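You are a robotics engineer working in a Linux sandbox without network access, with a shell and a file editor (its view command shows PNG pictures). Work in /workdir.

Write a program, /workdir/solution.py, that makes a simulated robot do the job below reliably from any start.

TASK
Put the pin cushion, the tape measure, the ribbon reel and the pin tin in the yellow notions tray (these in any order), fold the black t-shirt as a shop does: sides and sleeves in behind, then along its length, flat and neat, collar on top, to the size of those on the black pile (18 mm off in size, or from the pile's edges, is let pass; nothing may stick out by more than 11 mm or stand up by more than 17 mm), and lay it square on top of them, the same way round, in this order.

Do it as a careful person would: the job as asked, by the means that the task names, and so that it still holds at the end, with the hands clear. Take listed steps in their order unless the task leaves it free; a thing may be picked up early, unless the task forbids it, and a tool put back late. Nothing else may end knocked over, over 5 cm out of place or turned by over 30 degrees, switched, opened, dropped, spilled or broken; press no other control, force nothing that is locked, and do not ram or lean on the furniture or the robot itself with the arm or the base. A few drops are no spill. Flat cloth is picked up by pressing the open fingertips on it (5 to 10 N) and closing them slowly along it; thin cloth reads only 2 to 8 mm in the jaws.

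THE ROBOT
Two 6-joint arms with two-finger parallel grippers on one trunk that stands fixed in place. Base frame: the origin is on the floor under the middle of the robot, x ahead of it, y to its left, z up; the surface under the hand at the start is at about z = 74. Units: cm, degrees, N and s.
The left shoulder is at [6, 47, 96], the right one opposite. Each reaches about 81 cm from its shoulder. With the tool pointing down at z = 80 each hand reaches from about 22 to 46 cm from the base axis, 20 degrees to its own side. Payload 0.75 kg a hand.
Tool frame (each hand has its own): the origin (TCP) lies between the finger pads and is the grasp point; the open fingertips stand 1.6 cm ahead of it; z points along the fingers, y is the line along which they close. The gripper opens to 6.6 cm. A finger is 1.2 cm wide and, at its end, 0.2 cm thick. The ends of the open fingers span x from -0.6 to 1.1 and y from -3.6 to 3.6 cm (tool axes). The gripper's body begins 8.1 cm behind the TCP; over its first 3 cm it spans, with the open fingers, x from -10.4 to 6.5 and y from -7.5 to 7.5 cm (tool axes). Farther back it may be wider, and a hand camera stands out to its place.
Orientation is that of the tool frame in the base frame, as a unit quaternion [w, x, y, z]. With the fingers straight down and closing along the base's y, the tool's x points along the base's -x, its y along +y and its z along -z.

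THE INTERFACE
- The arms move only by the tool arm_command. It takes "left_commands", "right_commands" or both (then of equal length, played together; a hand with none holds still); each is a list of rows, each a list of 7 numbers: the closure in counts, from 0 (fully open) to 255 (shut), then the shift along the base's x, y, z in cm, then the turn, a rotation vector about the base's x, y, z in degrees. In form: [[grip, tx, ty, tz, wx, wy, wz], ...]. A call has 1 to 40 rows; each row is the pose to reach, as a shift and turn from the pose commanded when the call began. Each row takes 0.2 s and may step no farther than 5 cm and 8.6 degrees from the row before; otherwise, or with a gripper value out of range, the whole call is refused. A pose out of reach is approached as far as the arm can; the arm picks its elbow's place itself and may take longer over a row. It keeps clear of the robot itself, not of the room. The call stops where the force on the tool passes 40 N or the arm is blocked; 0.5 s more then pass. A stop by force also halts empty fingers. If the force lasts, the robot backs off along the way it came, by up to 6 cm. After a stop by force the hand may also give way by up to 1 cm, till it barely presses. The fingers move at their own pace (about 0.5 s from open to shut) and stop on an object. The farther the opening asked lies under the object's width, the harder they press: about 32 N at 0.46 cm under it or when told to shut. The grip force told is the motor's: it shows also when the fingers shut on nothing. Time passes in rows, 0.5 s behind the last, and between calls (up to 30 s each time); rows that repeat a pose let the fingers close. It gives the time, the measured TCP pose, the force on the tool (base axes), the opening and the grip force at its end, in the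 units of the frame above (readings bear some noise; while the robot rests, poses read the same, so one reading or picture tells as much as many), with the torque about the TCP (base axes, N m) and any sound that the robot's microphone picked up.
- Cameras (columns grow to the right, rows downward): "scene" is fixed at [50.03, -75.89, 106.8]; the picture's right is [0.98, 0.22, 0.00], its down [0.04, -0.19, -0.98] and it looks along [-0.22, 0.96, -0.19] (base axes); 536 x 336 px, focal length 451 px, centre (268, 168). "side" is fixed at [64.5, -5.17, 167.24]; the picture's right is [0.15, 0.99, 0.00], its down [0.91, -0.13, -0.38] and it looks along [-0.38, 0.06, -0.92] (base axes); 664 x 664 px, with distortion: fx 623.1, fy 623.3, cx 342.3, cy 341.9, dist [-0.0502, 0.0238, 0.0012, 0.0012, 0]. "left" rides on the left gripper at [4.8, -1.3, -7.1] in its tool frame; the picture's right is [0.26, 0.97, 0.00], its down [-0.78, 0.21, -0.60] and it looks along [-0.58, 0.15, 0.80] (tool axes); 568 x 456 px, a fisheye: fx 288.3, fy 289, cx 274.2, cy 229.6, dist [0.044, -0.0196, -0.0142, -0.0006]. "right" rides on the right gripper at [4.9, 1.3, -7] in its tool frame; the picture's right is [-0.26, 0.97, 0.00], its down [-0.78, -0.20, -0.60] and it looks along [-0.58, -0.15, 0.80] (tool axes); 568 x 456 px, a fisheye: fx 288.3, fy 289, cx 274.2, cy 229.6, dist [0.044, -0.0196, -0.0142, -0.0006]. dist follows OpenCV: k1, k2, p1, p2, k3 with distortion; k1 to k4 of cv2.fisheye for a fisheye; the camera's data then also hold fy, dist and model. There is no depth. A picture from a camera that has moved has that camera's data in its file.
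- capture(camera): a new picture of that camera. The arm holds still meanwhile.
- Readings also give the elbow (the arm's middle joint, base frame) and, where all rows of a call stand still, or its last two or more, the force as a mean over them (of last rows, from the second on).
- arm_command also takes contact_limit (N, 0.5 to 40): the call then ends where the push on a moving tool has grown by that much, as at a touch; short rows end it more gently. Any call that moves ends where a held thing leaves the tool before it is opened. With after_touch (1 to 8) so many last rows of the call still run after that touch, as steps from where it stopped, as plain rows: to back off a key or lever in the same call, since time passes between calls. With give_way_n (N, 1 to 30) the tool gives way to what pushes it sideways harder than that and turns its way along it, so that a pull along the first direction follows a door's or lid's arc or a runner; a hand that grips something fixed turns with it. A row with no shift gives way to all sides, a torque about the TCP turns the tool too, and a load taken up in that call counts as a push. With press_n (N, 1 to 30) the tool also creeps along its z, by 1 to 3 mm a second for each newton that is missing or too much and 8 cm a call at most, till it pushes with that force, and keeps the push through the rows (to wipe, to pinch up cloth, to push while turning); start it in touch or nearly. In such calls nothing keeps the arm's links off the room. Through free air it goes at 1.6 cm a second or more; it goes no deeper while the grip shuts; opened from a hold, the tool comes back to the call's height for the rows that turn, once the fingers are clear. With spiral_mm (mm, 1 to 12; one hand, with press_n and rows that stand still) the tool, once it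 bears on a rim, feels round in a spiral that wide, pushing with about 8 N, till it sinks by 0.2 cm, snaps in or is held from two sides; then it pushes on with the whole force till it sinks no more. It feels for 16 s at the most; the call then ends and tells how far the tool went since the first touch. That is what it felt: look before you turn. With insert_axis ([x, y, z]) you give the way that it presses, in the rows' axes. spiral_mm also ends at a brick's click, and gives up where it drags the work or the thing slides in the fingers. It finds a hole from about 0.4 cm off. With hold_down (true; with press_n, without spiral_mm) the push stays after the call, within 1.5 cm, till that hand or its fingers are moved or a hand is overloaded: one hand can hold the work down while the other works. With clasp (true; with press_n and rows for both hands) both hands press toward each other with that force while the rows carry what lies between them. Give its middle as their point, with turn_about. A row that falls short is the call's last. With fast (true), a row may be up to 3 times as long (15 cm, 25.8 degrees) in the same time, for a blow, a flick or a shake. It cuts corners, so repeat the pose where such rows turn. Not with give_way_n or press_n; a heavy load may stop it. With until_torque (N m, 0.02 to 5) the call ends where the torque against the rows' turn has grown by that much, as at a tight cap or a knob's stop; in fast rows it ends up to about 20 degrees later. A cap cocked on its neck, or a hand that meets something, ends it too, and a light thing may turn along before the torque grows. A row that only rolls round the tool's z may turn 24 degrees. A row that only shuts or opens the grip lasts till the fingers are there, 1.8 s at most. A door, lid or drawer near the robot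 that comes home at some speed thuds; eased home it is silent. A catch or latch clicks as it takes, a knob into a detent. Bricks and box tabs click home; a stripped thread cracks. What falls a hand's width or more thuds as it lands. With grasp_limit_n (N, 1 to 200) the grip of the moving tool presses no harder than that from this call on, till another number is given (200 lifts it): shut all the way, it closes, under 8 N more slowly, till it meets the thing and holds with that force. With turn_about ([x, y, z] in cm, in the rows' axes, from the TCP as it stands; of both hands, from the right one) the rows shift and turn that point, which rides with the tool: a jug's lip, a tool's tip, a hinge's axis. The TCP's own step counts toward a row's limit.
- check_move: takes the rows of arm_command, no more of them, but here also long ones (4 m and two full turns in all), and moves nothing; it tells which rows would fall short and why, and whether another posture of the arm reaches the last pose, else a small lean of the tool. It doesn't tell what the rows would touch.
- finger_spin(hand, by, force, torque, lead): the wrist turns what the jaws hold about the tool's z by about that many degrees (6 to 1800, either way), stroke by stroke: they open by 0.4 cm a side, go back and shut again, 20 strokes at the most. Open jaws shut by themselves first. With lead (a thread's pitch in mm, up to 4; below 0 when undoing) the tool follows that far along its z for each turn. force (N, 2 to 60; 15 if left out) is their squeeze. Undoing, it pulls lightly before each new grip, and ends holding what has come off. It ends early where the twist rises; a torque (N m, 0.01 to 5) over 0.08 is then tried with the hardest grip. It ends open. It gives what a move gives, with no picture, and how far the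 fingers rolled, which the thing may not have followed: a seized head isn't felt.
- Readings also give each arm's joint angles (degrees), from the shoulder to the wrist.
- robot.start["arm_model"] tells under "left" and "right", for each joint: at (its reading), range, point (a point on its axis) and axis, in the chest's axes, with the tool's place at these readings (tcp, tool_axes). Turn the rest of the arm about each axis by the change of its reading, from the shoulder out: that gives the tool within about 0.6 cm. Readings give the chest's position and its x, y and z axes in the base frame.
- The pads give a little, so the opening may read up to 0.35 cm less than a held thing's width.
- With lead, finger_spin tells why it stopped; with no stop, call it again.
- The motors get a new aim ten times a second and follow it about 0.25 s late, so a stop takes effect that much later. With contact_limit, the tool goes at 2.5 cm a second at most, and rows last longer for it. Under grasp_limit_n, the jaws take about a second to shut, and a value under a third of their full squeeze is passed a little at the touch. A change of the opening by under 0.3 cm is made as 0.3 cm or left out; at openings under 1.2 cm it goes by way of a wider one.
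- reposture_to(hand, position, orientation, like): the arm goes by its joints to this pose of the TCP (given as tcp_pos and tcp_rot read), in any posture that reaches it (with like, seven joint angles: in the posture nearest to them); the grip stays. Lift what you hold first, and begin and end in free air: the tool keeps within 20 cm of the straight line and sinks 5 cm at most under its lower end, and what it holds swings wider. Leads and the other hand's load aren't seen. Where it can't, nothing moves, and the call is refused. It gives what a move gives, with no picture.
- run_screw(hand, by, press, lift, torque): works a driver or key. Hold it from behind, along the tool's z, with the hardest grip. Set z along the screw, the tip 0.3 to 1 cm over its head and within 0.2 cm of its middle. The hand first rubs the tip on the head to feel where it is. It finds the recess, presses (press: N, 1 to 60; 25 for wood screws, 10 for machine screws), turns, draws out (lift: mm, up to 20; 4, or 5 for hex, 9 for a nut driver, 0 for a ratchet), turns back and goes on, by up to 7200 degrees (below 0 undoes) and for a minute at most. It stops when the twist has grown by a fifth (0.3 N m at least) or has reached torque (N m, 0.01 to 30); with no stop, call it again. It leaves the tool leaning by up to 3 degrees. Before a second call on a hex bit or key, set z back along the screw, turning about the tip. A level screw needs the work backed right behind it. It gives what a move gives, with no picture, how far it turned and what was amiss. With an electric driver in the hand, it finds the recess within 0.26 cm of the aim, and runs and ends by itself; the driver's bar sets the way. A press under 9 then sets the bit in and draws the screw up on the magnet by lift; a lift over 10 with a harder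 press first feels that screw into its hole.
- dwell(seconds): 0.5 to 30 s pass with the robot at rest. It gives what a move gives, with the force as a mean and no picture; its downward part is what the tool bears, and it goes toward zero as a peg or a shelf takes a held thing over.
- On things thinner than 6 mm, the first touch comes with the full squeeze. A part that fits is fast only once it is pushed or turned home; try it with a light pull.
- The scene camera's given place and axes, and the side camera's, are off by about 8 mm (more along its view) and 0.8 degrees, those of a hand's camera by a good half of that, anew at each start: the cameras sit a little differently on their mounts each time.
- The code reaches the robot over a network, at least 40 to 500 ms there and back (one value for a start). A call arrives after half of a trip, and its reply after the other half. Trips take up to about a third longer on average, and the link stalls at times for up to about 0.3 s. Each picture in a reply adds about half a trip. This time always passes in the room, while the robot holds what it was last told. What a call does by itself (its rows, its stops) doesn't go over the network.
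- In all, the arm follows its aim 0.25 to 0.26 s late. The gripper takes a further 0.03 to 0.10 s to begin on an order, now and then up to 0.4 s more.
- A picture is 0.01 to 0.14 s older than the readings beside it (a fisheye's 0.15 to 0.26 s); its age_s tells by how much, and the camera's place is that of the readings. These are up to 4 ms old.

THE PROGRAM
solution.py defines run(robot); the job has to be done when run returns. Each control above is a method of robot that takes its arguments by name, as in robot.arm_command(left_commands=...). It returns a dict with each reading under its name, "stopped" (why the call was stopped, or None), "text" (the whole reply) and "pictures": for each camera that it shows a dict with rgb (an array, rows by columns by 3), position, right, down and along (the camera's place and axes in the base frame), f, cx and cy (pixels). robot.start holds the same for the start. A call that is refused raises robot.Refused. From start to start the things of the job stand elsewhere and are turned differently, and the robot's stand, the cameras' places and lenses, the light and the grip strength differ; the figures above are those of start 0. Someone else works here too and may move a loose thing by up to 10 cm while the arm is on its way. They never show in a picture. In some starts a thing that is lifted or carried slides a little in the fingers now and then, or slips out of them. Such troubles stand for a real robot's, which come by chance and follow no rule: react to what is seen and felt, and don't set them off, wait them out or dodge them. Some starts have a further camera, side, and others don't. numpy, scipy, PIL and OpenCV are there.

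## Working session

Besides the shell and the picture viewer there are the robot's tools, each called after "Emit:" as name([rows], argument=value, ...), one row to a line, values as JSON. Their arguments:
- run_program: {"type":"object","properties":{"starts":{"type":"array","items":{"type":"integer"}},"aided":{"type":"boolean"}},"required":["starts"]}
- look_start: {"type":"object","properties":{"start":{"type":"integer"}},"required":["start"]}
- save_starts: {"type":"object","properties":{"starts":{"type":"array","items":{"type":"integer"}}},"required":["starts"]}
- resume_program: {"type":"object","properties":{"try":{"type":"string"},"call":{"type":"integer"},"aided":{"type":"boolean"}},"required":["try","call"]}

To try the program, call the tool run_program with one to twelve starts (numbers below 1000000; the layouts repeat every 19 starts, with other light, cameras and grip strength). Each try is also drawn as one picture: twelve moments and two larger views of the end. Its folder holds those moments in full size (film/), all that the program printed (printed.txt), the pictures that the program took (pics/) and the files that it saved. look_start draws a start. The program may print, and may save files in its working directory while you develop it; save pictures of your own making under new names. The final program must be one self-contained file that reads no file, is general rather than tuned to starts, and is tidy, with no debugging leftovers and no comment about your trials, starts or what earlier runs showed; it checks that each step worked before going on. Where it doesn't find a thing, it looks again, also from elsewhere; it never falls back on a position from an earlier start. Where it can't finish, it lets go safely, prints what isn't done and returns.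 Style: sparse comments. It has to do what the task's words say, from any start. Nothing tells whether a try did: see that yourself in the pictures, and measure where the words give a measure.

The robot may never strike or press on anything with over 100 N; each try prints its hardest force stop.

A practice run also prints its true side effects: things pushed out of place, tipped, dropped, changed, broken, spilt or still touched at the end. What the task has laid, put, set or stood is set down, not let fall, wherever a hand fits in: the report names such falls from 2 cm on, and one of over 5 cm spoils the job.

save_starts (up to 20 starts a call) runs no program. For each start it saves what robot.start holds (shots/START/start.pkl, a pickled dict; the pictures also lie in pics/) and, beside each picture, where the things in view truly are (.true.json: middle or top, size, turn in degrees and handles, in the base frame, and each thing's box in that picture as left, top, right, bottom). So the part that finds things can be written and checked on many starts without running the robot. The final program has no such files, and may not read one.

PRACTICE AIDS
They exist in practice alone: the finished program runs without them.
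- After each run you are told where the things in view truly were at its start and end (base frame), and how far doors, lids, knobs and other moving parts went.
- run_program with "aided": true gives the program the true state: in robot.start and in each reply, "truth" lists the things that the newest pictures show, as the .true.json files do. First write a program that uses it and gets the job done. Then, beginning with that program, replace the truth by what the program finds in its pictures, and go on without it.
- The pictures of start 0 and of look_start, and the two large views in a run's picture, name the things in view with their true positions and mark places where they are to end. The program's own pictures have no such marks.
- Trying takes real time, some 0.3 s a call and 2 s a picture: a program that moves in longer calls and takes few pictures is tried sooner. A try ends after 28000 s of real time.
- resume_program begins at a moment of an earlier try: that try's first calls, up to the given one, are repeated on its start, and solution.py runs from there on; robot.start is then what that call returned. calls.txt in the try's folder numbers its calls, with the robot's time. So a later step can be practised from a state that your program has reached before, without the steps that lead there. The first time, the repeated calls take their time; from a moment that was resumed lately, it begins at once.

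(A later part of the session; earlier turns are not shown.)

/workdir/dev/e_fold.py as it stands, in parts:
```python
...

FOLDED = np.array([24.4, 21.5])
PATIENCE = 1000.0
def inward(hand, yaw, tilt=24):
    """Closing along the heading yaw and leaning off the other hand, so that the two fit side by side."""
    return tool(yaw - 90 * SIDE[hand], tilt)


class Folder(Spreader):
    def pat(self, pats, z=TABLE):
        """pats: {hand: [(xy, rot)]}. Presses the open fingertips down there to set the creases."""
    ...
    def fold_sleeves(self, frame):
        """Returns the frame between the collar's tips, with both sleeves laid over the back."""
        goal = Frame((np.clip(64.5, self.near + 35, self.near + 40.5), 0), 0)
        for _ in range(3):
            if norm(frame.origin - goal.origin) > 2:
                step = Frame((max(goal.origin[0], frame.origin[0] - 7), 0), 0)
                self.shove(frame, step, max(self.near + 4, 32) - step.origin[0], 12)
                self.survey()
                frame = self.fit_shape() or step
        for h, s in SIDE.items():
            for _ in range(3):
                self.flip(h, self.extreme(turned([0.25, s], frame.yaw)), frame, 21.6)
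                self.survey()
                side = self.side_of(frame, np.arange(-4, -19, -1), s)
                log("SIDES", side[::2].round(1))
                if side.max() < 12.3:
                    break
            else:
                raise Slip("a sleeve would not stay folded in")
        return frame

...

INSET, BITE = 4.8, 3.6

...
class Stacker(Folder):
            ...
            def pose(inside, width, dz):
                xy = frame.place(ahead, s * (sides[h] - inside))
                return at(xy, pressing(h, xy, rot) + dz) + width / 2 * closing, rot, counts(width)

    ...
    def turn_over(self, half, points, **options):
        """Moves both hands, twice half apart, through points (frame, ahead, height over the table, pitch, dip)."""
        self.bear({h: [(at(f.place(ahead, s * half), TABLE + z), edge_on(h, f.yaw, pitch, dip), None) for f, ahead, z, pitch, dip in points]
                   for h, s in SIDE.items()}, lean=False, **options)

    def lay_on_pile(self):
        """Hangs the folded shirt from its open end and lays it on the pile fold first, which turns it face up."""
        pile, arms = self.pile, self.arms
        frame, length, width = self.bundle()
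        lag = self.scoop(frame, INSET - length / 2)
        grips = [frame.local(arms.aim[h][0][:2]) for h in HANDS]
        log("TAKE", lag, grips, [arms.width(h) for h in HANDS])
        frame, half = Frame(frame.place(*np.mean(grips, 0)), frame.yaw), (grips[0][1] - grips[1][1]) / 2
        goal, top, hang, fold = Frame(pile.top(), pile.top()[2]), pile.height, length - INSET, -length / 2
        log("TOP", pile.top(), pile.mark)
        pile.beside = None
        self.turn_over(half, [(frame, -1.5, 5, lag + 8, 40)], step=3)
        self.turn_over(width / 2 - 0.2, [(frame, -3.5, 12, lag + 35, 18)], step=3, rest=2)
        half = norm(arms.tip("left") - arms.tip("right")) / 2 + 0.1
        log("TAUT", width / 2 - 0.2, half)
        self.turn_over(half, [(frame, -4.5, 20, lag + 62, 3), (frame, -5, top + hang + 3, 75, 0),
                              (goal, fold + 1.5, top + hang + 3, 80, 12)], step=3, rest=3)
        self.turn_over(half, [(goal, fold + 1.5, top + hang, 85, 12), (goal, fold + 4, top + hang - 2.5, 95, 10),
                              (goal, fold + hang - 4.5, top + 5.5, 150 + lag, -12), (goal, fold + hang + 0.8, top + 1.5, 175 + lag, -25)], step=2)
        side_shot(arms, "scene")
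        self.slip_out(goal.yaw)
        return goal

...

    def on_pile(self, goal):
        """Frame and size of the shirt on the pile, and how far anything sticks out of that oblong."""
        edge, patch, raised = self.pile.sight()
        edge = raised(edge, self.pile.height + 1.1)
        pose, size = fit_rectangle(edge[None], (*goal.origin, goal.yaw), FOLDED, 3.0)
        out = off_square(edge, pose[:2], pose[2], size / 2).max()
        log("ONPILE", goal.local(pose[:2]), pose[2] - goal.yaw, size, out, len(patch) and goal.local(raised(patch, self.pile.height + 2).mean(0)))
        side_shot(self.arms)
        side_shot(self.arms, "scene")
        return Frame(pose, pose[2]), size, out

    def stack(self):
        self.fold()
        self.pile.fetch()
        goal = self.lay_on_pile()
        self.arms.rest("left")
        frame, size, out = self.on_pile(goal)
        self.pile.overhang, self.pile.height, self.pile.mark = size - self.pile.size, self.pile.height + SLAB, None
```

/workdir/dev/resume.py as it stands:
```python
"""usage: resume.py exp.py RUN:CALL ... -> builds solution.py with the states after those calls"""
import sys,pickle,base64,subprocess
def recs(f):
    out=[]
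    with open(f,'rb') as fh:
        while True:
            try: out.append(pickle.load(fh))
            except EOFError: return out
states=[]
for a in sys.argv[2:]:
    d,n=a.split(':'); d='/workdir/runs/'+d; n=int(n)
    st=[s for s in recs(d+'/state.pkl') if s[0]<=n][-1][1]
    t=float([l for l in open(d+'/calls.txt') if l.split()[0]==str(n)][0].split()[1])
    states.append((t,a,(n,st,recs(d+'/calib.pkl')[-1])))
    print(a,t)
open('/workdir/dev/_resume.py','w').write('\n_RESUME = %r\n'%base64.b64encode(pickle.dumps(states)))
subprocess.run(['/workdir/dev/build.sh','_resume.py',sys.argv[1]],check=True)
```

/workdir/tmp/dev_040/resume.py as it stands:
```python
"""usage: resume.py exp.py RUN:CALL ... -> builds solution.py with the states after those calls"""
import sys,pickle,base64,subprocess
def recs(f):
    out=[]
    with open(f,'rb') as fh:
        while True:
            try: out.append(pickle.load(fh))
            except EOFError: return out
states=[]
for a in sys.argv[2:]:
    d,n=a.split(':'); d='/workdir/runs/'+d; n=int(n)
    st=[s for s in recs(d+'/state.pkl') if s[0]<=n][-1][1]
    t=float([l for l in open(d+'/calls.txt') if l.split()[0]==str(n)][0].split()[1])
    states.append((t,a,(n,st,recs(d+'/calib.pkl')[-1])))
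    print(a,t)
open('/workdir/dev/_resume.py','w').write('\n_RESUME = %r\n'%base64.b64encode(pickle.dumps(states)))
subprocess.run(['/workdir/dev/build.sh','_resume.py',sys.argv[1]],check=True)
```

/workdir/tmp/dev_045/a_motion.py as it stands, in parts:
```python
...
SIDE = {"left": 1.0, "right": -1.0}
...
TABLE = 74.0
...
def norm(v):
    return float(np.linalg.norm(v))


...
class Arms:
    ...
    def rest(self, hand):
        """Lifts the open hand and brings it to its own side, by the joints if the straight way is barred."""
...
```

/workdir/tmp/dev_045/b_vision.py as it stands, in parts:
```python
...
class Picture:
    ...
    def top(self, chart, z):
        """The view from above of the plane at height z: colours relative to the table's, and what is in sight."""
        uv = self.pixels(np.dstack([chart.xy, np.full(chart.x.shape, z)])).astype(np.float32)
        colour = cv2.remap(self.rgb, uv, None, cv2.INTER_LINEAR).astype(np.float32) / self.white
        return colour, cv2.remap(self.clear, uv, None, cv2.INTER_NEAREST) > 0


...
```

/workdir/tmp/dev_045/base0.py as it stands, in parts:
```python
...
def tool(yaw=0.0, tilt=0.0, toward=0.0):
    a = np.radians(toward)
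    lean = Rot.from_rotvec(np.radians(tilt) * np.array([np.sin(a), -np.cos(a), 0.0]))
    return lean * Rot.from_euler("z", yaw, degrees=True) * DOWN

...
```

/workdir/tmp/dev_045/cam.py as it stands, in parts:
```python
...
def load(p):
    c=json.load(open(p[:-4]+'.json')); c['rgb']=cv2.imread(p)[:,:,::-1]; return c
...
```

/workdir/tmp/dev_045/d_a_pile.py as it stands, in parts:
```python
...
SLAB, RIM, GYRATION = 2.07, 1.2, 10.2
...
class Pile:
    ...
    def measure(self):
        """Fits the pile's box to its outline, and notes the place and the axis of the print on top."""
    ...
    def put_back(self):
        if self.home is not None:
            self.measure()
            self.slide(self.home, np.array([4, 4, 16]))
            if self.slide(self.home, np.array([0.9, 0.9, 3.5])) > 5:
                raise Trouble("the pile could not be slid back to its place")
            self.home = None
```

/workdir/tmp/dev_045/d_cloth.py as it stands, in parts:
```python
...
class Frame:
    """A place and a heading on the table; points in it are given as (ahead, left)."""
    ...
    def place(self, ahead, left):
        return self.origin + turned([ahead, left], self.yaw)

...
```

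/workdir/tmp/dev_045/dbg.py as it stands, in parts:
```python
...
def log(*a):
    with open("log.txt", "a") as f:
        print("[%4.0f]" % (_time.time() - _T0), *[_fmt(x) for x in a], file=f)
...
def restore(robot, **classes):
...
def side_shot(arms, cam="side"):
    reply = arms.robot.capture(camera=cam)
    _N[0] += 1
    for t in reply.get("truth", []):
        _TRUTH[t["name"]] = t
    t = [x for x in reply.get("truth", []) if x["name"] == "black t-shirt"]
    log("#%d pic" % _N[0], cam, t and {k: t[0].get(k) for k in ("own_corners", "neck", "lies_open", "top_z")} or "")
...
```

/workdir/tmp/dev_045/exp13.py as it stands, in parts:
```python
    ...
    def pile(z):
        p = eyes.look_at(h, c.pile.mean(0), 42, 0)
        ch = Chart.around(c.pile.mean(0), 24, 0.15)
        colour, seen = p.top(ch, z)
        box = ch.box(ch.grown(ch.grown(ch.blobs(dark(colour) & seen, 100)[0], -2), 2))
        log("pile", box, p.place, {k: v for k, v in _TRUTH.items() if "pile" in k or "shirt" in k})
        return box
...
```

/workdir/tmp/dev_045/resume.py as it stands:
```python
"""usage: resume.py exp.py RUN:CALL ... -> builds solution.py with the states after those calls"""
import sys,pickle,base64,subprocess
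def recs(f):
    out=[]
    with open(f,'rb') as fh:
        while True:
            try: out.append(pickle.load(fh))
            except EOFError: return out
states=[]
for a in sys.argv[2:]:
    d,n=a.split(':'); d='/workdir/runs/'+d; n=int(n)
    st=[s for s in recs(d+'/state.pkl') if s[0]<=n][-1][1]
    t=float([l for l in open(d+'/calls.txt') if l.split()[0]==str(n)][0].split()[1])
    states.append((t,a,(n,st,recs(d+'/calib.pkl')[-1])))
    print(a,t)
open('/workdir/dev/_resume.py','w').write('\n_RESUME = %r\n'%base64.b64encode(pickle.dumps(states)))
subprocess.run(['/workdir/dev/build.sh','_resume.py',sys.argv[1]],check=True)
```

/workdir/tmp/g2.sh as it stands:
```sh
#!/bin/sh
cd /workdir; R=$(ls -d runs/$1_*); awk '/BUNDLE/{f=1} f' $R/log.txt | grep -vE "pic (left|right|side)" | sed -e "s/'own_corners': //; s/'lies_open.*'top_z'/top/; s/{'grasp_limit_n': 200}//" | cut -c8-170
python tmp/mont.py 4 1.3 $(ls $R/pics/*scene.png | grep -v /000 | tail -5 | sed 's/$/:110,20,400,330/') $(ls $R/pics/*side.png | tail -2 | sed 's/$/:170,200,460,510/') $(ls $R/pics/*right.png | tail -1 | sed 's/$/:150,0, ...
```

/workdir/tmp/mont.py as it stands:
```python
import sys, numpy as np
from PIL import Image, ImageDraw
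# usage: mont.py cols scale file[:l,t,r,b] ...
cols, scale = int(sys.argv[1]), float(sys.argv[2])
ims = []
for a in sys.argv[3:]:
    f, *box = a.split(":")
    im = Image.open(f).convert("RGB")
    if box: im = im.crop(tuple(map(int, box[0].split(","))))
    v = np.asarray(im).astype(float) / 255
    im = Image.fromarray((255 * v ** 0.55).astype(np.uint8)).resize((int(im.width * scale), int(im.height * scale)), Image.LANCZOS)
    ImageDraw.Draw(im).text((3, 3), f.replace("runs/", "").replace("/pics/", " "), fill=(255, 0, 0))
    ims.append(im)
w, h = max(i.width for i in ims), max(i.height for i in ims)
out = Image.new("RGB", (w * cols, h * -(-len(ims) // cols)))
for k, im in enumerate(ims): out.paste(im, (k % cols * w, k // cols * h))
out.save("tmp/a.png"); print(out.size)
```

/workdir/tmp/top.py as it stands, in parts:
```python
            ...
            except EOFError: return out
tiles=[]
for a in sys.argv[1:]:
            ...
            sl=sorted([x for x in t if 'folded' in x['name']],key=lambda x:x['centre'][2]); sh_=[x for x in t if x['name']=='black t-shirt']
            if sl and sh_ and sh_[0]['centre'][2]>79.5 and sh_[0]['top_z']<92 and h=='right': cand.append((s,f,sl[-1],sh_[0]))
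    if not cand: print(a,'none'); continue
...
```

View /workdir/tmp/a.png

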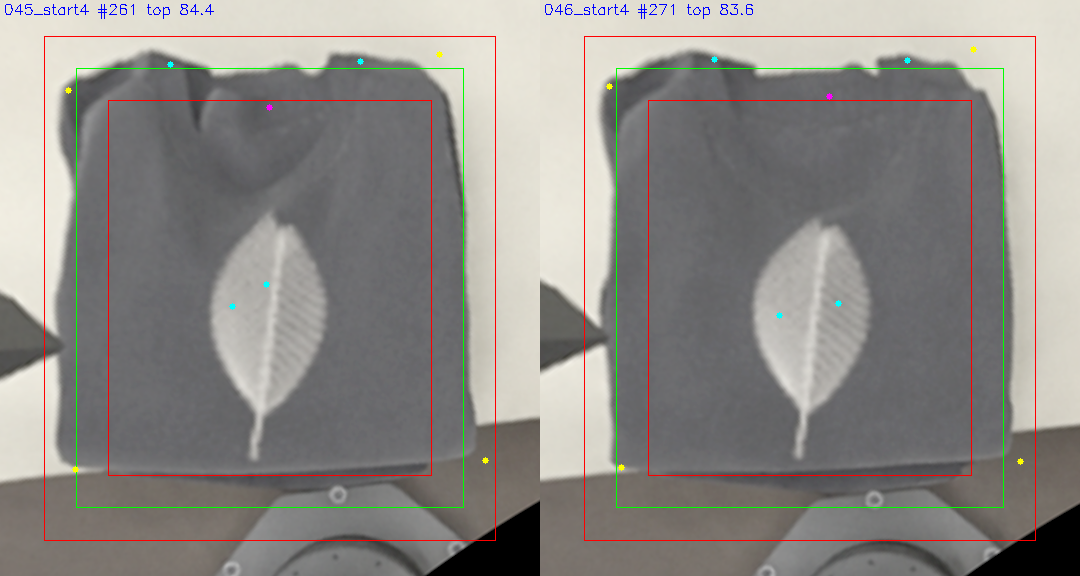

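```bash
cd /workdir; sed -e "s/sh_\[0\]\['centre'\]\[2\]>79.5 and/sh_[0]['centre'][2]<77 and p_ok(s,sl[-1]) and/; s/81.3)/79.4)/" -e "s/^tiles=\[\]/tiles=[]\ndef p_ok(s,sl): return np.linalg.norm(np.array(s[2]['position'][:2])-sl['centre'][:2])<14/" tmp/top.py > tmp/top0.py; python tmp/top0.py 046 042:-1,-3,0 | cut -c1-60; cat shots/4/pics/*side*.true.json | head -60 | tr -d '\n ' | cut -c1-1500
```

```text
046_start4 239 corners [[18.6, -2.5], [38.9, -2.4], [36.7, 1
042_start4 233 corners [[18.6, -2.5], [38.9, -2.4], [36.7, 1
042_start4 225 corners [[13.6, -2.2], [34.1, -4.5], [33.9, 1
042_start4 215 corners [[10.8, 23.5], [33.4, 20.0], [34.7, 4
{"time_s":0.0,"things":[{"name":"pincushion","centre":[43.3,22.3,75.6],"size":[4.6,4.6,3.2],"yaw":-124.0,"tilt":0,"foot_top_z":[74.0,77.2],"box":[369,217,397,248]},{"name":"yellownotionstray","top":[62.5,7.5,74.4],"size":[16.0,16.0],"yaw":89.0},{"name":"tapemeasure","centre":[36.3,7.7,75.0],"size":[5.4,5.0,2.0],"yaw":-33.0,"tilt":0,"foot_top_z":[74.0,76.0],"box":[299,284,331,317]},{"name":"ribbonreel","centre":[34.8,20.1,75.1],"size":[4.8,4.8,2.2],"yaw":-114.0,"tilt":0,"foot_top_z":[74.0,76.2],"box":[314,215,343,248]},{"name":"pintin","centre":[47.8,2.2,75.0],"size":[5.0,3.5,2.0],"yaw":-110.0,"tilt":0,"foot_top_z":[74.0,76.0],"box":[360,333,397,372]},{"name":"blackt-shirt","centre":[52.1,-31.8,77.0],"corners":[[40.4,-25.3,75.5],[54.1,-42.3,75.3],[63.9,-32.1,74.6],[49.2,-22.2,74.9]],"top_z":82.8,"own_corners":[[44.0,-32.1,74.2],[51.8,-34.9,74.4],[53.3,-40.4,74.1],[44.2,-24.8,74.1]],"lies_open":0.18,"neck":[62.3,-31.4,74.9],"box":[271,509,433,682]},{"name":"notionstray","centre":[62.5,7.5,75.5],"size":[17.0,17.0,3.0],"yaw":-91.0,"tilt":0,"foot_top_z":[74.0,77.0],"box":[414,278,549,412]}]}
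```

View /workdir/tmp/a.png

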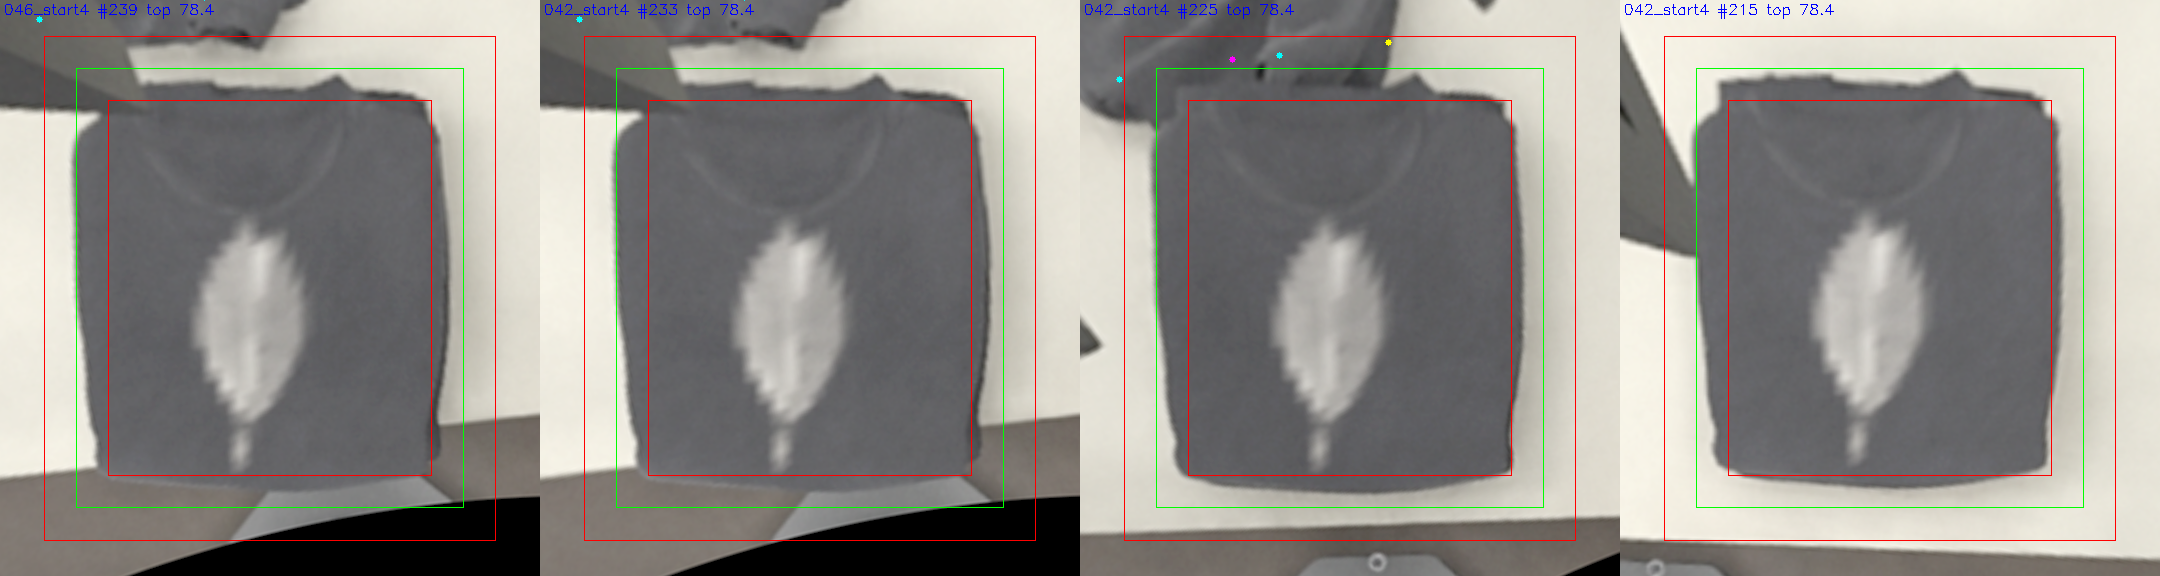

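```bash
cd /workdir; cat > tmp/w.py <<'EOF'
import sys,pickle,glob,numpy as np
def recs(f):
    out=[]
    with open(f,'rb') as fh:
        while True:
            try: out.append(pickle.load(fh))
            except EOFError: return out
for a in sys.argv[1:]:
    a,_,lo=a.partition(':')
    d=glob.glob('runs/'+a+'*')[0]; last=None; print(d)
    for s in recs(d+'/shots.pkl'):
        t=[x for x in s[4] or [] if x['name']=='black t-shirt']
        if t and s[0]>=int(lo or 0):
            c=np.array(t[0]['corners']); o=np.array(t[0]['own_corners'])
            if last is None or abs(c-last).max()>0.15:
                print(s[0],'sides',np.linalg.norm((c-np.roll(c,1,0))[:,:2],axis=1).round(1),'z',c[:,2],'hem',np.linalg.norm(o[0]-o[1]).round(1),'sleeves',np.linalg.norm(o[2]-o[3]).round(1),'top',t[0]['top_z'],c[:,:2].tolist())
            last=c
EOF
python tmp/w.py 034_start4:150 034_start8:160 041 042 046; grep -hE "SIDES|HEM|STRIP|BUNDLE|COLLAR" runs/034_start4/log.txt runs/034_start8/log.txt runs/041_*/log.txt runs/042_*/log.txt | cut -c1-220
```

```text
runs/034_start4
150 sides [36.3 33.8 36.1 19.2] z [67.  66.1 74.4 75.1] hem 34.1 sleeves 6.6 top 76.8 [[27.5, 15.6], [27.6, -18.2], [62.7, -9.9], [63.2, 9.3]]
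155 sides [43.9 35.3 43.7 19.2] z [74.3 74.2 74.4 75.1] hem 35.3 sleeves 6.6 top 76.7 [[31.3, 14.4], [34.3, -20.8], [76.3, -8.9], [75.0, 10.3]]
169 sides [46.3 21.5 44.5 19.6] z [74.3 74.2 74.5 75.2] hem 9.7 sleeves 6.6 top 76.9 [[28.1, 6.6], [30.8, -14.7], [75.0, -9.6], [74.3, 10.0]]
175 sides [21.7 22.3 22.3 19.4] z [75.5 75.3 74.5 75.3] hem 10.6 sleeves 6.7 top 89.8 [[34.7, 8.4], [36.4, -13.8], [58.3, -9.7], [56.4, 9.6]]
180 sides [23.5 22.1 22.  20.5] z [74.7 76.2 75.  75. ] hem 9.7 sleeves 6.7 top 78.9 [[39.4, 8.7], [42.1, -13.2], [64.0, -10.8], [62.9, 9.7]]
runs/034_start8
161 sides [32.6 36.8 17.9 35.8] z [67.6 74.9 74.5 67.8] hem 32.0 sleeves 5.9 top 77.2 [[26.9, -15.8], [63.0, -8.5], [63.2, 9.4], [28.2, 16.8]]
167 sides [42.9 32.9 43.7 18.5] z [74.2 74.2 74.9 75.1] hem 33.6 sleeves 5.8 top 77.2 [[33.6, 17.0], [32.9, -15.9], [76.0, -8.6], [75.9, 9.9]]
181 sides [46.4 19.5 46.1 18.1] z [74.6 75.3 75.  74.6] hem 9.3 sleeves 5.8 top 77.3 [[29.5, 10.7], [29.5, -8.8], [75.6, -8.5], [75.9, 9.6]]
187 sides [23.4 19.7 22.2 18.1] z [75.4 75.9 75.  74.6] hem 7.9 sleeves 5.8 top 88.9 [[35.8, 10.5], [36.6, -9.2], [58.8, -8.6], [59.2, 9.5]]
192 sides [20.  22.5 18.3 23. ] z [75.6 74.9 74.8 76.3] hem 6.7 sleeves 5.7 top 78.1 [[40.6, -8.3], [63.1, -8.3], [64.3, 10.0], [41.4, 11.7]]
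runs/041_start4
173 sides [46.3 21.5 44.5 19.6] z [74.3 74.2 74.5 75.2] hem 9.7 sleeves 6.6 top 76.9 [[28.1, 6.6], [30.8, -14.7], [75.0, -9.6], [74.3, 10.0]]
179 sides [22.  22.3 22.2 19.5] z [74.4 75.5 74.5 75.3] hem 10.2 sleeves 6.7 top 89.3 [[35.2, 8.4], [36.9, -13.8], [58.8, -10.1], [57.2, 9.3]]
184 sides [23.9 22.3 20.7 20.4] z [74.8 74.7 75.3 74.7] hem 10.1 sleeves 6.7 top 78.7 [[38.9, 8.8], [41.3, -13.4], [61.9, -11.8], [62.8, 8.6]]
193 sides [20.5 23.4 22.1 20.9] z [74.3 74.9 74.8 75.2] hem 10.5 sleeves 6.5 top 78.3 [[29.9, 4.7], [50.3, -6.8], [59.4, 13.3], [40.5, 22.2]]
199 sides [21.3 22.8 22.3 19.5] z [75.2 74.9 74.7 74.5] hem 10.8 sleeves 6.6 top 78.4 [[53.9, -9.9], [76.6, -12.2], [76.7, 10.1], [57.2, 11.1]]
224 sides [20.9 22.6 22.3 19.5] z [74.5 74.9 74.7 74.5] hem 10.8 sleeves 6.6 top 78.4 [[54.2, -9.6], [76.6, -12.2], [76.7, 10.1], [57.2, 11.1]]
229 sides [21.7 20.6 21.2 22.1] z [75.3 76.8 74.8 74.8] hem 12.9 sleeves 6.7 top 78.1 [[54.3, 4.2], [60.4, -15.5], [80.9, -10.2], [74.9, 11.1]]
runs/042_start4
215 sides [21.3 22.8 22.3 19.5] z [75.2 74.9 74.7 74.5] hem 10.8 sleeves 6.6 top 78.4 [[53.9, -9.9], [76.6, -12.2], [76.7, 10.1], [57.2, 11.1]]
225 sides [20.8 20.6 22.4 19.5] z [74.6 74.9 74.7 74.5] hem 9.0 sleeves 6.6 top 78.4 [[56.1, -9.6], [76.5, -12.3], [76.7, 10.1], [57.2, 11.2]]
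230 sides [21.4 20.3 22.3 19.5] z [74.6 74.9 74.7 74.5] hem 9.3 sleeves 6.6 top 78.4 [[56.3, -10.2], [76.5, -12.2], [76.7, 10.1], [57.2, 11.2]]
255 sides [26.  21.4 22.7 16.4] z [71.3 80.4 80.7 81.3] hem 10.4 sleeves 23.9 top 86.1 [[22.4, 1.7], [27.9, -19.0], [50.0, -13.9], [48.4, 2.4]]
260 sides [25.5 21.4 22.9 17.3] z [70.9 79.8 81.1 81.2] hem 10.9 sleeves 23.7 top 85.8 [[22.9, 1.9], [27.5, -19.0], [49.9, -14.4], [48.4, 2.8]]
runs/046_start4
236 sides [21.4 20.3 22.3 19.5] z [74.6 74.9 74.7 74.5] hem 9.3 sleeves 6.6 top 78.4 [[56.3, -10.2], [76.5, -12.2], [76.7, 10.1], [57.2, 11.2]]
271 sides [22.2 23.  20.3 21.1] z [80.  79.5 80.  81.2] hem 10.8 sleeves 3.5 top 83.6 [[27.5, -16.6], [50.5, -16.0], [50.2, 4.3], [29.1, 5.5]]
[1115] SIDES [[10.2, 10.2, 10.2, 10.2, 10.2, 10.2, 9.9, 9.6, 10.8], [15.0, 22.2, 25.8, 24.6, 23.1, 21.9, 17.7, 17.7, 17.7]] 0.58 0.57
[1203] SIDES [[9.9, 9.9, 10.2, 10.5, 10.5, 10.5, 10.5, 10.2, 11.1], [9.9, 9.9, 9.9, 9.9, 9.9, 10.2, 9.9, 9.9, 10.8]] 0.28 0.57
[1250] HEM 0.95 -49.95 -1.3 -2.25 -1.95
[1371] STRIP [53.0, -0.43] 5.04 48.25 20.56 {'left': -23.28, 'right': -23.4} [[9.8, 9.9, 10.2, 10.5, 10.6, 10.7, 10.4, 10.5, 10.5, 10.3, 10.0, 9.7], [10.4, 10.4, 10.6, 10.6, 10.2, 9.9, 9.8, 10.0, 10.3, 10.8, 11.1, 11.4]]
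[1460] COLLAR end 36.96 36.16 -9.6 10.6 [59.98, 0.69]
[1523] BUNDLE [52.38, -0.36] 6.33 25.45 20.85
[1167] SIDES [[10.0, 10.0, 10.0, 10.0, 10.0, 10.0, 10.0, 10.0, 10.0], [14.9, 20.3, 25.1, 25.1, 23.6, 22.1, 17.6, 17.3, 17.3]] 0.65 0.36
[1247] SIDES [[10.0, 10.3, 10.3, 10.3, 10.3, 10.3, 10.0, 10.0, 10.0], [9.2, 9.5, 9.5, 9.8, 9.8, 9.8, 10.1, 10.1, 10.4]] 0.05 0.06
[1294] HEM 0.2 -49.65 -0.25 -1.05 -1.35
[1410] STRIP [53.75, 0.29] -0.05 49.21 19.7 {'left': -24.31, 'right': -24.29} [[9.7, 10.0, 10.3, 10.3, 10.0, 9.7, 9.7, 9.7, 10.0, 9.9, 9.6, 9.9], [9.5, 9.8, 10.1, 9.8, 10.1, 10.1, 10.1, 10.1, 9.8, 9.6, 9.9, 9.6]]
[1503] COLLAR end 38.4 37.4 -9.8 9.8 [61.4, 0.28]
[1557] BUNDLE [52.68, 0.56] -3.44 24.57 20.11
[   8] STRIP [53.02, -0.44] 4.97 48.22 20.6 {'left': -23.31, 'right': -23.41} [[10.0, 10.1, 10.4, 10.5, 10.8, 10.5, 10.5, 10.3, 10.4, 10.1, 9.9], [10.5, 10.5, 10.4, 10.4, 10.0, 10.0, 9.9, 10.2, 10.5, 11.0, 11.6]]
[ 111] COLLAR end 36.97 36.77 -9.8 10.4 [60.61, 0.52]
[ 218] BUNDLE [51.87, -0.6] 4.76 25.06 21.03 11.1
[ 408] BUNDLE [45.12, 8.62] -25.36 24.86 21.15 11.25
[ 487] BUNDLE [66.37, 0.03] -1.53 24.92 21.1 11.33
[ 753] BUNDLE [66.36, 0.11] -1.98 24.98 21.07 11.18
```

```bash
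cd /workdir; python - <<'EOF'
s=open('dev/e_fold.py').read()
s=s.replace("FOLDED = np.array([24.4, 21.5])","FOLDED = np.array([23.3, 20.4])")
s=s.replace("frame, 21.6)","frame, 21.0)")
old=s[s.index("        goal, top, hang, fold = Frame"):s.index("        log(\"TOP\"")]
s=s.replace(old,'''        goal, top, hang = Frame(pile.top(), pile.top()[2]), pile.height, length - INSET
        # The loop of the fold stands up and hides some of the table behind it.
        fold = (LOOP - length) / 2
''')
old=s[s.index("        self.turn_over(half, [(frame, -4.5, 20"):s.index("        side_shot(arms, \"scene\")\n        self.slip_out")]
s=s.replace(old,'''        self.turn_over(half, [(frame, -4.5, 20, lag + 62, 3), (frame, -5, top + hang + 3, 75, 0),
                              (goal, fold - 0.4, top + hang + 3, 80, 12)], step=3, rest=3)
        self.turn_over(half, [(goal, fold - 0.4, top + hang, 85, 12), (goal, fold + 2.1, top + hang - 2.5, 95, 10),
                              (goal, -fold - INSET - 4.5, top + 5.5, 150 + lag, -12),
                              (goal, -fold - INSET + 0.8, top + 1.5, 175 + lag, -25)], step=2)
''')
s=s.replace("INSET, BITE = 4.8, 3.6","INSET, BITE, LOOP = 4.8, 3.6, 1.8")
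s=s.replace('''    def on_pile(self, goal):''','''    def smooth(self, goal):
        """Pats the shirt on the pile flat, from its middle out to its sides."""
        z = TABLE + self.pile.height - 0.2
        self.arms.rest("left")
        self.pat({"right": [(goal.place(a, 0), tool(goal.yaw)) for a in (-2, 2, 6.5, -6, -9.7)]}, z)
        side_shot(self.arms)
        side_shot(self.arms, "scene")
        self.pat({h: [(goal.place(a, 8.2 * s), inward(h, goal.yaw)) for a in (-7.2, 4.8, -1.2)] for h, s in SIDE.items()}, z)
        self.arms.rest("left")

    def on_pile(self, goal):''')
s=s.replace('''        goal = self.lay_on_pile()
        self.arms.rest("left")
''','''        goal = self.lay_on_pile()
        self.smooth(goal)
''')
open('dev/e_fold.py','w').write(s)
EOF
cat > dev/exp29.py <<'EOF'


def run(robot):
    S = restore(robot, cloth=Stacker)
    c, arms = S["cloth"], S["arms"]
    c.pile.station = np.array([max(c.near + 9, 39), -6, 0])
    c.pile.measure()
    goal = c.lay_on_pile()
    side_shot(arms); side_shot(arms, "scene")
    c.smooth(goal)
    c.on_pile(goal)
    z = TABLE + c.pile.height - 0.2
    c.pat({"right": [(goal.place(a, -5.5), tool(goal.yaw + 90)) for a in (-5, 1)]}, z)
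    arms.rest("right")
    c.pat({"left": [(goal.place(a, 5.5), tool(goal.yaw - 90)) for a in (-5, 1)]}, z)
    arms.rest("left")
    frame, size, out = c.on_pile(goal)
    c.pile.overhang, c.pile.height, c.pile.mark = size - c.pile.size, c.pile.height + SLAB, None
    c.pile.put_back()
    c.on_pile(Frame(c.pile.pose, c.pile.pose[2]))
EOF
python dev/resume.py exp29.py 042_start4:234
```

```text
042_start4:234 446.3
```

Emit:
resume_program(try="042_start4", call=234, aided=true)

```text
start 4: the program ran to its end; ended at 606 s after 71 calls; force stops 0; side effects: none; picture: runs/047_start4/film.png
truly, at the start (base frame, cm): pin cushion middle [43.3, 22.3, 75.6], turned -124.0 degrees; yellow notions tray top [62.5, 7.5, 74.4], turned 89.0 degrees; tape measure middle [36.3, 7.7, 75.0], turned -33.0 degrees; ribbon reel middle [34.8, 20.1, 75.1], turned -114.0 degrees; pin tin middle [47.8, 2.2, 75.0], turned -110.0 degrees; black t-shirt middle [52.1, -31.8, 77.0], its own corners (two of the hem, then the upper outer ends) [[44.0, -32.1, 74.2], [51.8, -34.9, 74.4], [53.3, -40.4, 74.1], [44.2, -24.8, 74.1]], the middle of its top edge [62.3, -31.4, 74.9], 18% lying open; notions tray middle [62.5, 7.5, 75.5], turned -91.0 degrees
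truly, at the end (base frame, cm): pin cushion middle [68.5, 36.3, 76.0], turned -99.0 degrees; yellow notions tray top [64.3, 39.4, 74.4], turned 91.0 degrees; tape measure middle [68.1, 43.2, 75.4], turned 16.0 degrees; ribbon reel middle [61.8, 36.1, 75.5], turned -82.0 degrees; pin tin middle [61.3, 43.2, 75.4], turned -94.0 degrees; black t-shirt middle [53.0, -59.2, 81.2], its own corners (two of the hem, then the upper outer ends) [[66.6, -57.6, 82.2], [64.0, -67.7, 81.5], [52.8, -56.5, 81.1], [52.1, -60.2, 81.1]], the middle of its top edge [63.3, -62.7, 81.6], 30% lying open; folded black t-shirt middle [54.4, -58.9, 79.2], turned -106.0 degrees; folded black t-shirt middle [54.7, -59.1, 77.1], turned -109.0 degrees; folded black t-shirt middle [54.8, -59.0, 75.0], turned -108.0 degrees; notions tray middle [64.3, 39.4, 75.5], turned -89.0 degrees
```

```bash
cd /workdir; R=$(ls -d runs/047_*); awk '/TAUT/{f=1} f' $R/log.txt | grep -E "pic side|ONPILE|PILE|PUSH|NOTOK|TEXT" | sed -e "s/'own_corners': //; s/'lies_open.*'top_z'/top/; s/{'grasp_limit_n': 200}//" | cut -c8-190; python tmp/top.py 047:0,1,2,-1; mv tmp/a.png tmp/b.png;  python tmp/mont.py 5 1.8 $(ls $R/pics/*scene.png | tail -5 | head -4| sed 's/$/:130,130,370,290/') $(ls $R/pics/*scene.png | tail -1| sed 's/$/:100,130,440,336/'); python -c "
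from PIL import Image
a,b=Image.open('/workdir/tmp/a.png'),Image.open('/workdir/tmp/b.png'); c=Image.new('RGB',(max(a.width,b.width),a.height+b.height)); c.paste(a,(0,0)); c.paste(b,(0,a.height)); c.save('/workdir/tmp/a.png')"
```

```text
#249 pic side {[[50.1, -1.5, 82.2], [49.1, -12.3, 81.6], [36.0, -3.7, 81.1], [36.5, -7.1, 81.3]], 'neck': [47.5, -7.7, 82.0], top: 83.8}
#254 pic side {[[49.9, -1.6, 82.2], [49.1, -12.3, 81.6], [35.9, -3.4, 81.1], [36.3, -7.1, 81.1]], 'neck': [47.5, -7.7, 81.8], top: 83.8}
ONPILE [-0.2, -0.07] -0.12 [22.4, 22.1] 0.99 [-3.2, -0.31]
#260 pic side {[[49.8, -1.6, 82.3], [49.1, -12.3, 81.5], [36.0, -3.4, 81.1], [36.2, -7.1, 81.1]], 'neck': [47.5, -7.4, 81.7], top: 83.3}
ONPILE [-0.22, -0.18] -0.02 [22.3, 22.03] 1.07 [-3.26, -0.51]
#268 pic side {[[49.7, -1.7, 82.2], [49.1, -12.4, 81.5], [36.0, -3.5, 81.1], [36.2, -7.3, 81.1]], 'neck': [47.4, -7.6, 81.8], top: 83.1}
PILE [38.17, -5.64, -4.48] [22.06, 19.84] [52.17, -11.01, 74.53, 177.97, 1.73] [[39.2, -6.8, -4.0], [38.7, -6.6, -3.0], [38.1, -5.8, -6.0]]
PUSH [3.0, 4.6, 14.0, 28.0] expect [49.1, -31.13, 22.87]
PILE [49.79, -31.07, 36.21] [22.08, 19.83] [40.63, -22.12, 74.53, 292.87, 2.44] [[49.1, -30.2, 34.0], [48.9, -30.3, 34.0], [49.3, -31.2, 33.0]]
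PUSH [3.0, -2.3, 0.0, 16.0] expect [56.78, -45.37, 15.94]
PILE [56.13, -45.53, 12.89] [22.09, 19.83] [55.99, -33.45, 74.57, 285.94, 6.6] [[56.1, -44.5, 11.0], [55.9, -44.6, 11.0], [55.6, -46.2, 10.0]]
PUSH [3.0, -4.6, 0.0, 12.0] expect [55.65, -57.38, -17.51]
PILE [55.12, -57.23, -21.52] [22.11, 19.82] [63.65, -47.38, 74.65, 252.49, 5.98] [[55.4, -57.2, -22.0], [55.2, -57.2, -23.0], [54.7, -58.0, -23.0]]
PUSH [3.0, 6.9, 0.0, 1.35] expect [54.68, -58.5, -16.39]
PILE [54.61, -59.1, -18.37] [22.13, 19.81] [53.74, -45.93, 74.52, 251.69, 6.6] [[54.8, -59.2, -19.0], [54.6, -59.3, -20.0], [54.1, -59.8, -21.0]]
PUSH [1.0, 6.9, 0.0, 1.35] expect [54.98, -57.81, -13.24]
PILE [54.9, -58.24, -14.42] [22.15, 19.79] [56.96, -69.93, 74.69, 76.12, 6.6] [[54.8, -59.1, -18.0], [54.7, -59.1, -19.0], [54.3, -59.0, -17.0]]
PUSH [1.0, 6.9, 0.0, 0.45] expect [55.01, -57.8, -12.71]
PILE [54.94, -58.14, -14.06] [22.17, 19.78] [57.22, -69.84, 74.71, 77.29, 6.6] [[54.8, -59.0, -18.0], [54.7, -59.1, -19.0], [54.4, -58.9, -16.0]]
ONPILE [-0.38, 0.12] -0.3 [21.93, 20.62] 0.81 [-3.18, -0.05]
#304 pic side {[[66.6, -57.6, 82.2], [64.0, -67.7, 81.5], [52.8, -56.5, 81.1], [52.1, -60.2, 81.1]], 'neck': [63.3, -62.7, 81.6], top: 83.0}
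047_start4 259 corners [[-11.1, -11.7], [12.4, -9.2], [10.2, 11.2], [-11.5, 10.7]] own [[11.2, 5.4], [11.6, -5.3], [-2.3, 2.2], [-1.8, -1.5]] neck [ 9.5 -0.6] mean [-1.3 -0.4] top 83.3
047_start4 267 corners [[-11.2, -11.8], [12.4, -9.3], [10.2, 11.0], [-11.6, 10.5]] own [[11.1, 5.3], [11.6, -5.4], [-2.3, 2.1], [-1.7, -1.7]] neck [ 9.4 -0.8] mean [-1.4 -0.5] top 83.1
047_start4 271 corners [[-11.2, -11.8], [12.4, -9.3], [10.2, 11.0], [-11.6, 10.5]] own [[11.1, 5.3], [11.6, -5.4], [-2.3, 2.1], [-1.7, -1.7]] neck [ 9.4 -0.8] mean [-1.4 -0.5] top 83.1
047_start4 303 corners [[-11.6, -11.9], [12.5, -9.8], [10.6, 10.4], [-11.3, 10.7]] own [[11.4, 4.6], [11.7, -5.8], [-2.2, 1.9], [-1.9, -1.9]] neck [ 9.6 -1.2] mean [-1.3 -0.7] top 83.0
(3060, 370)
```

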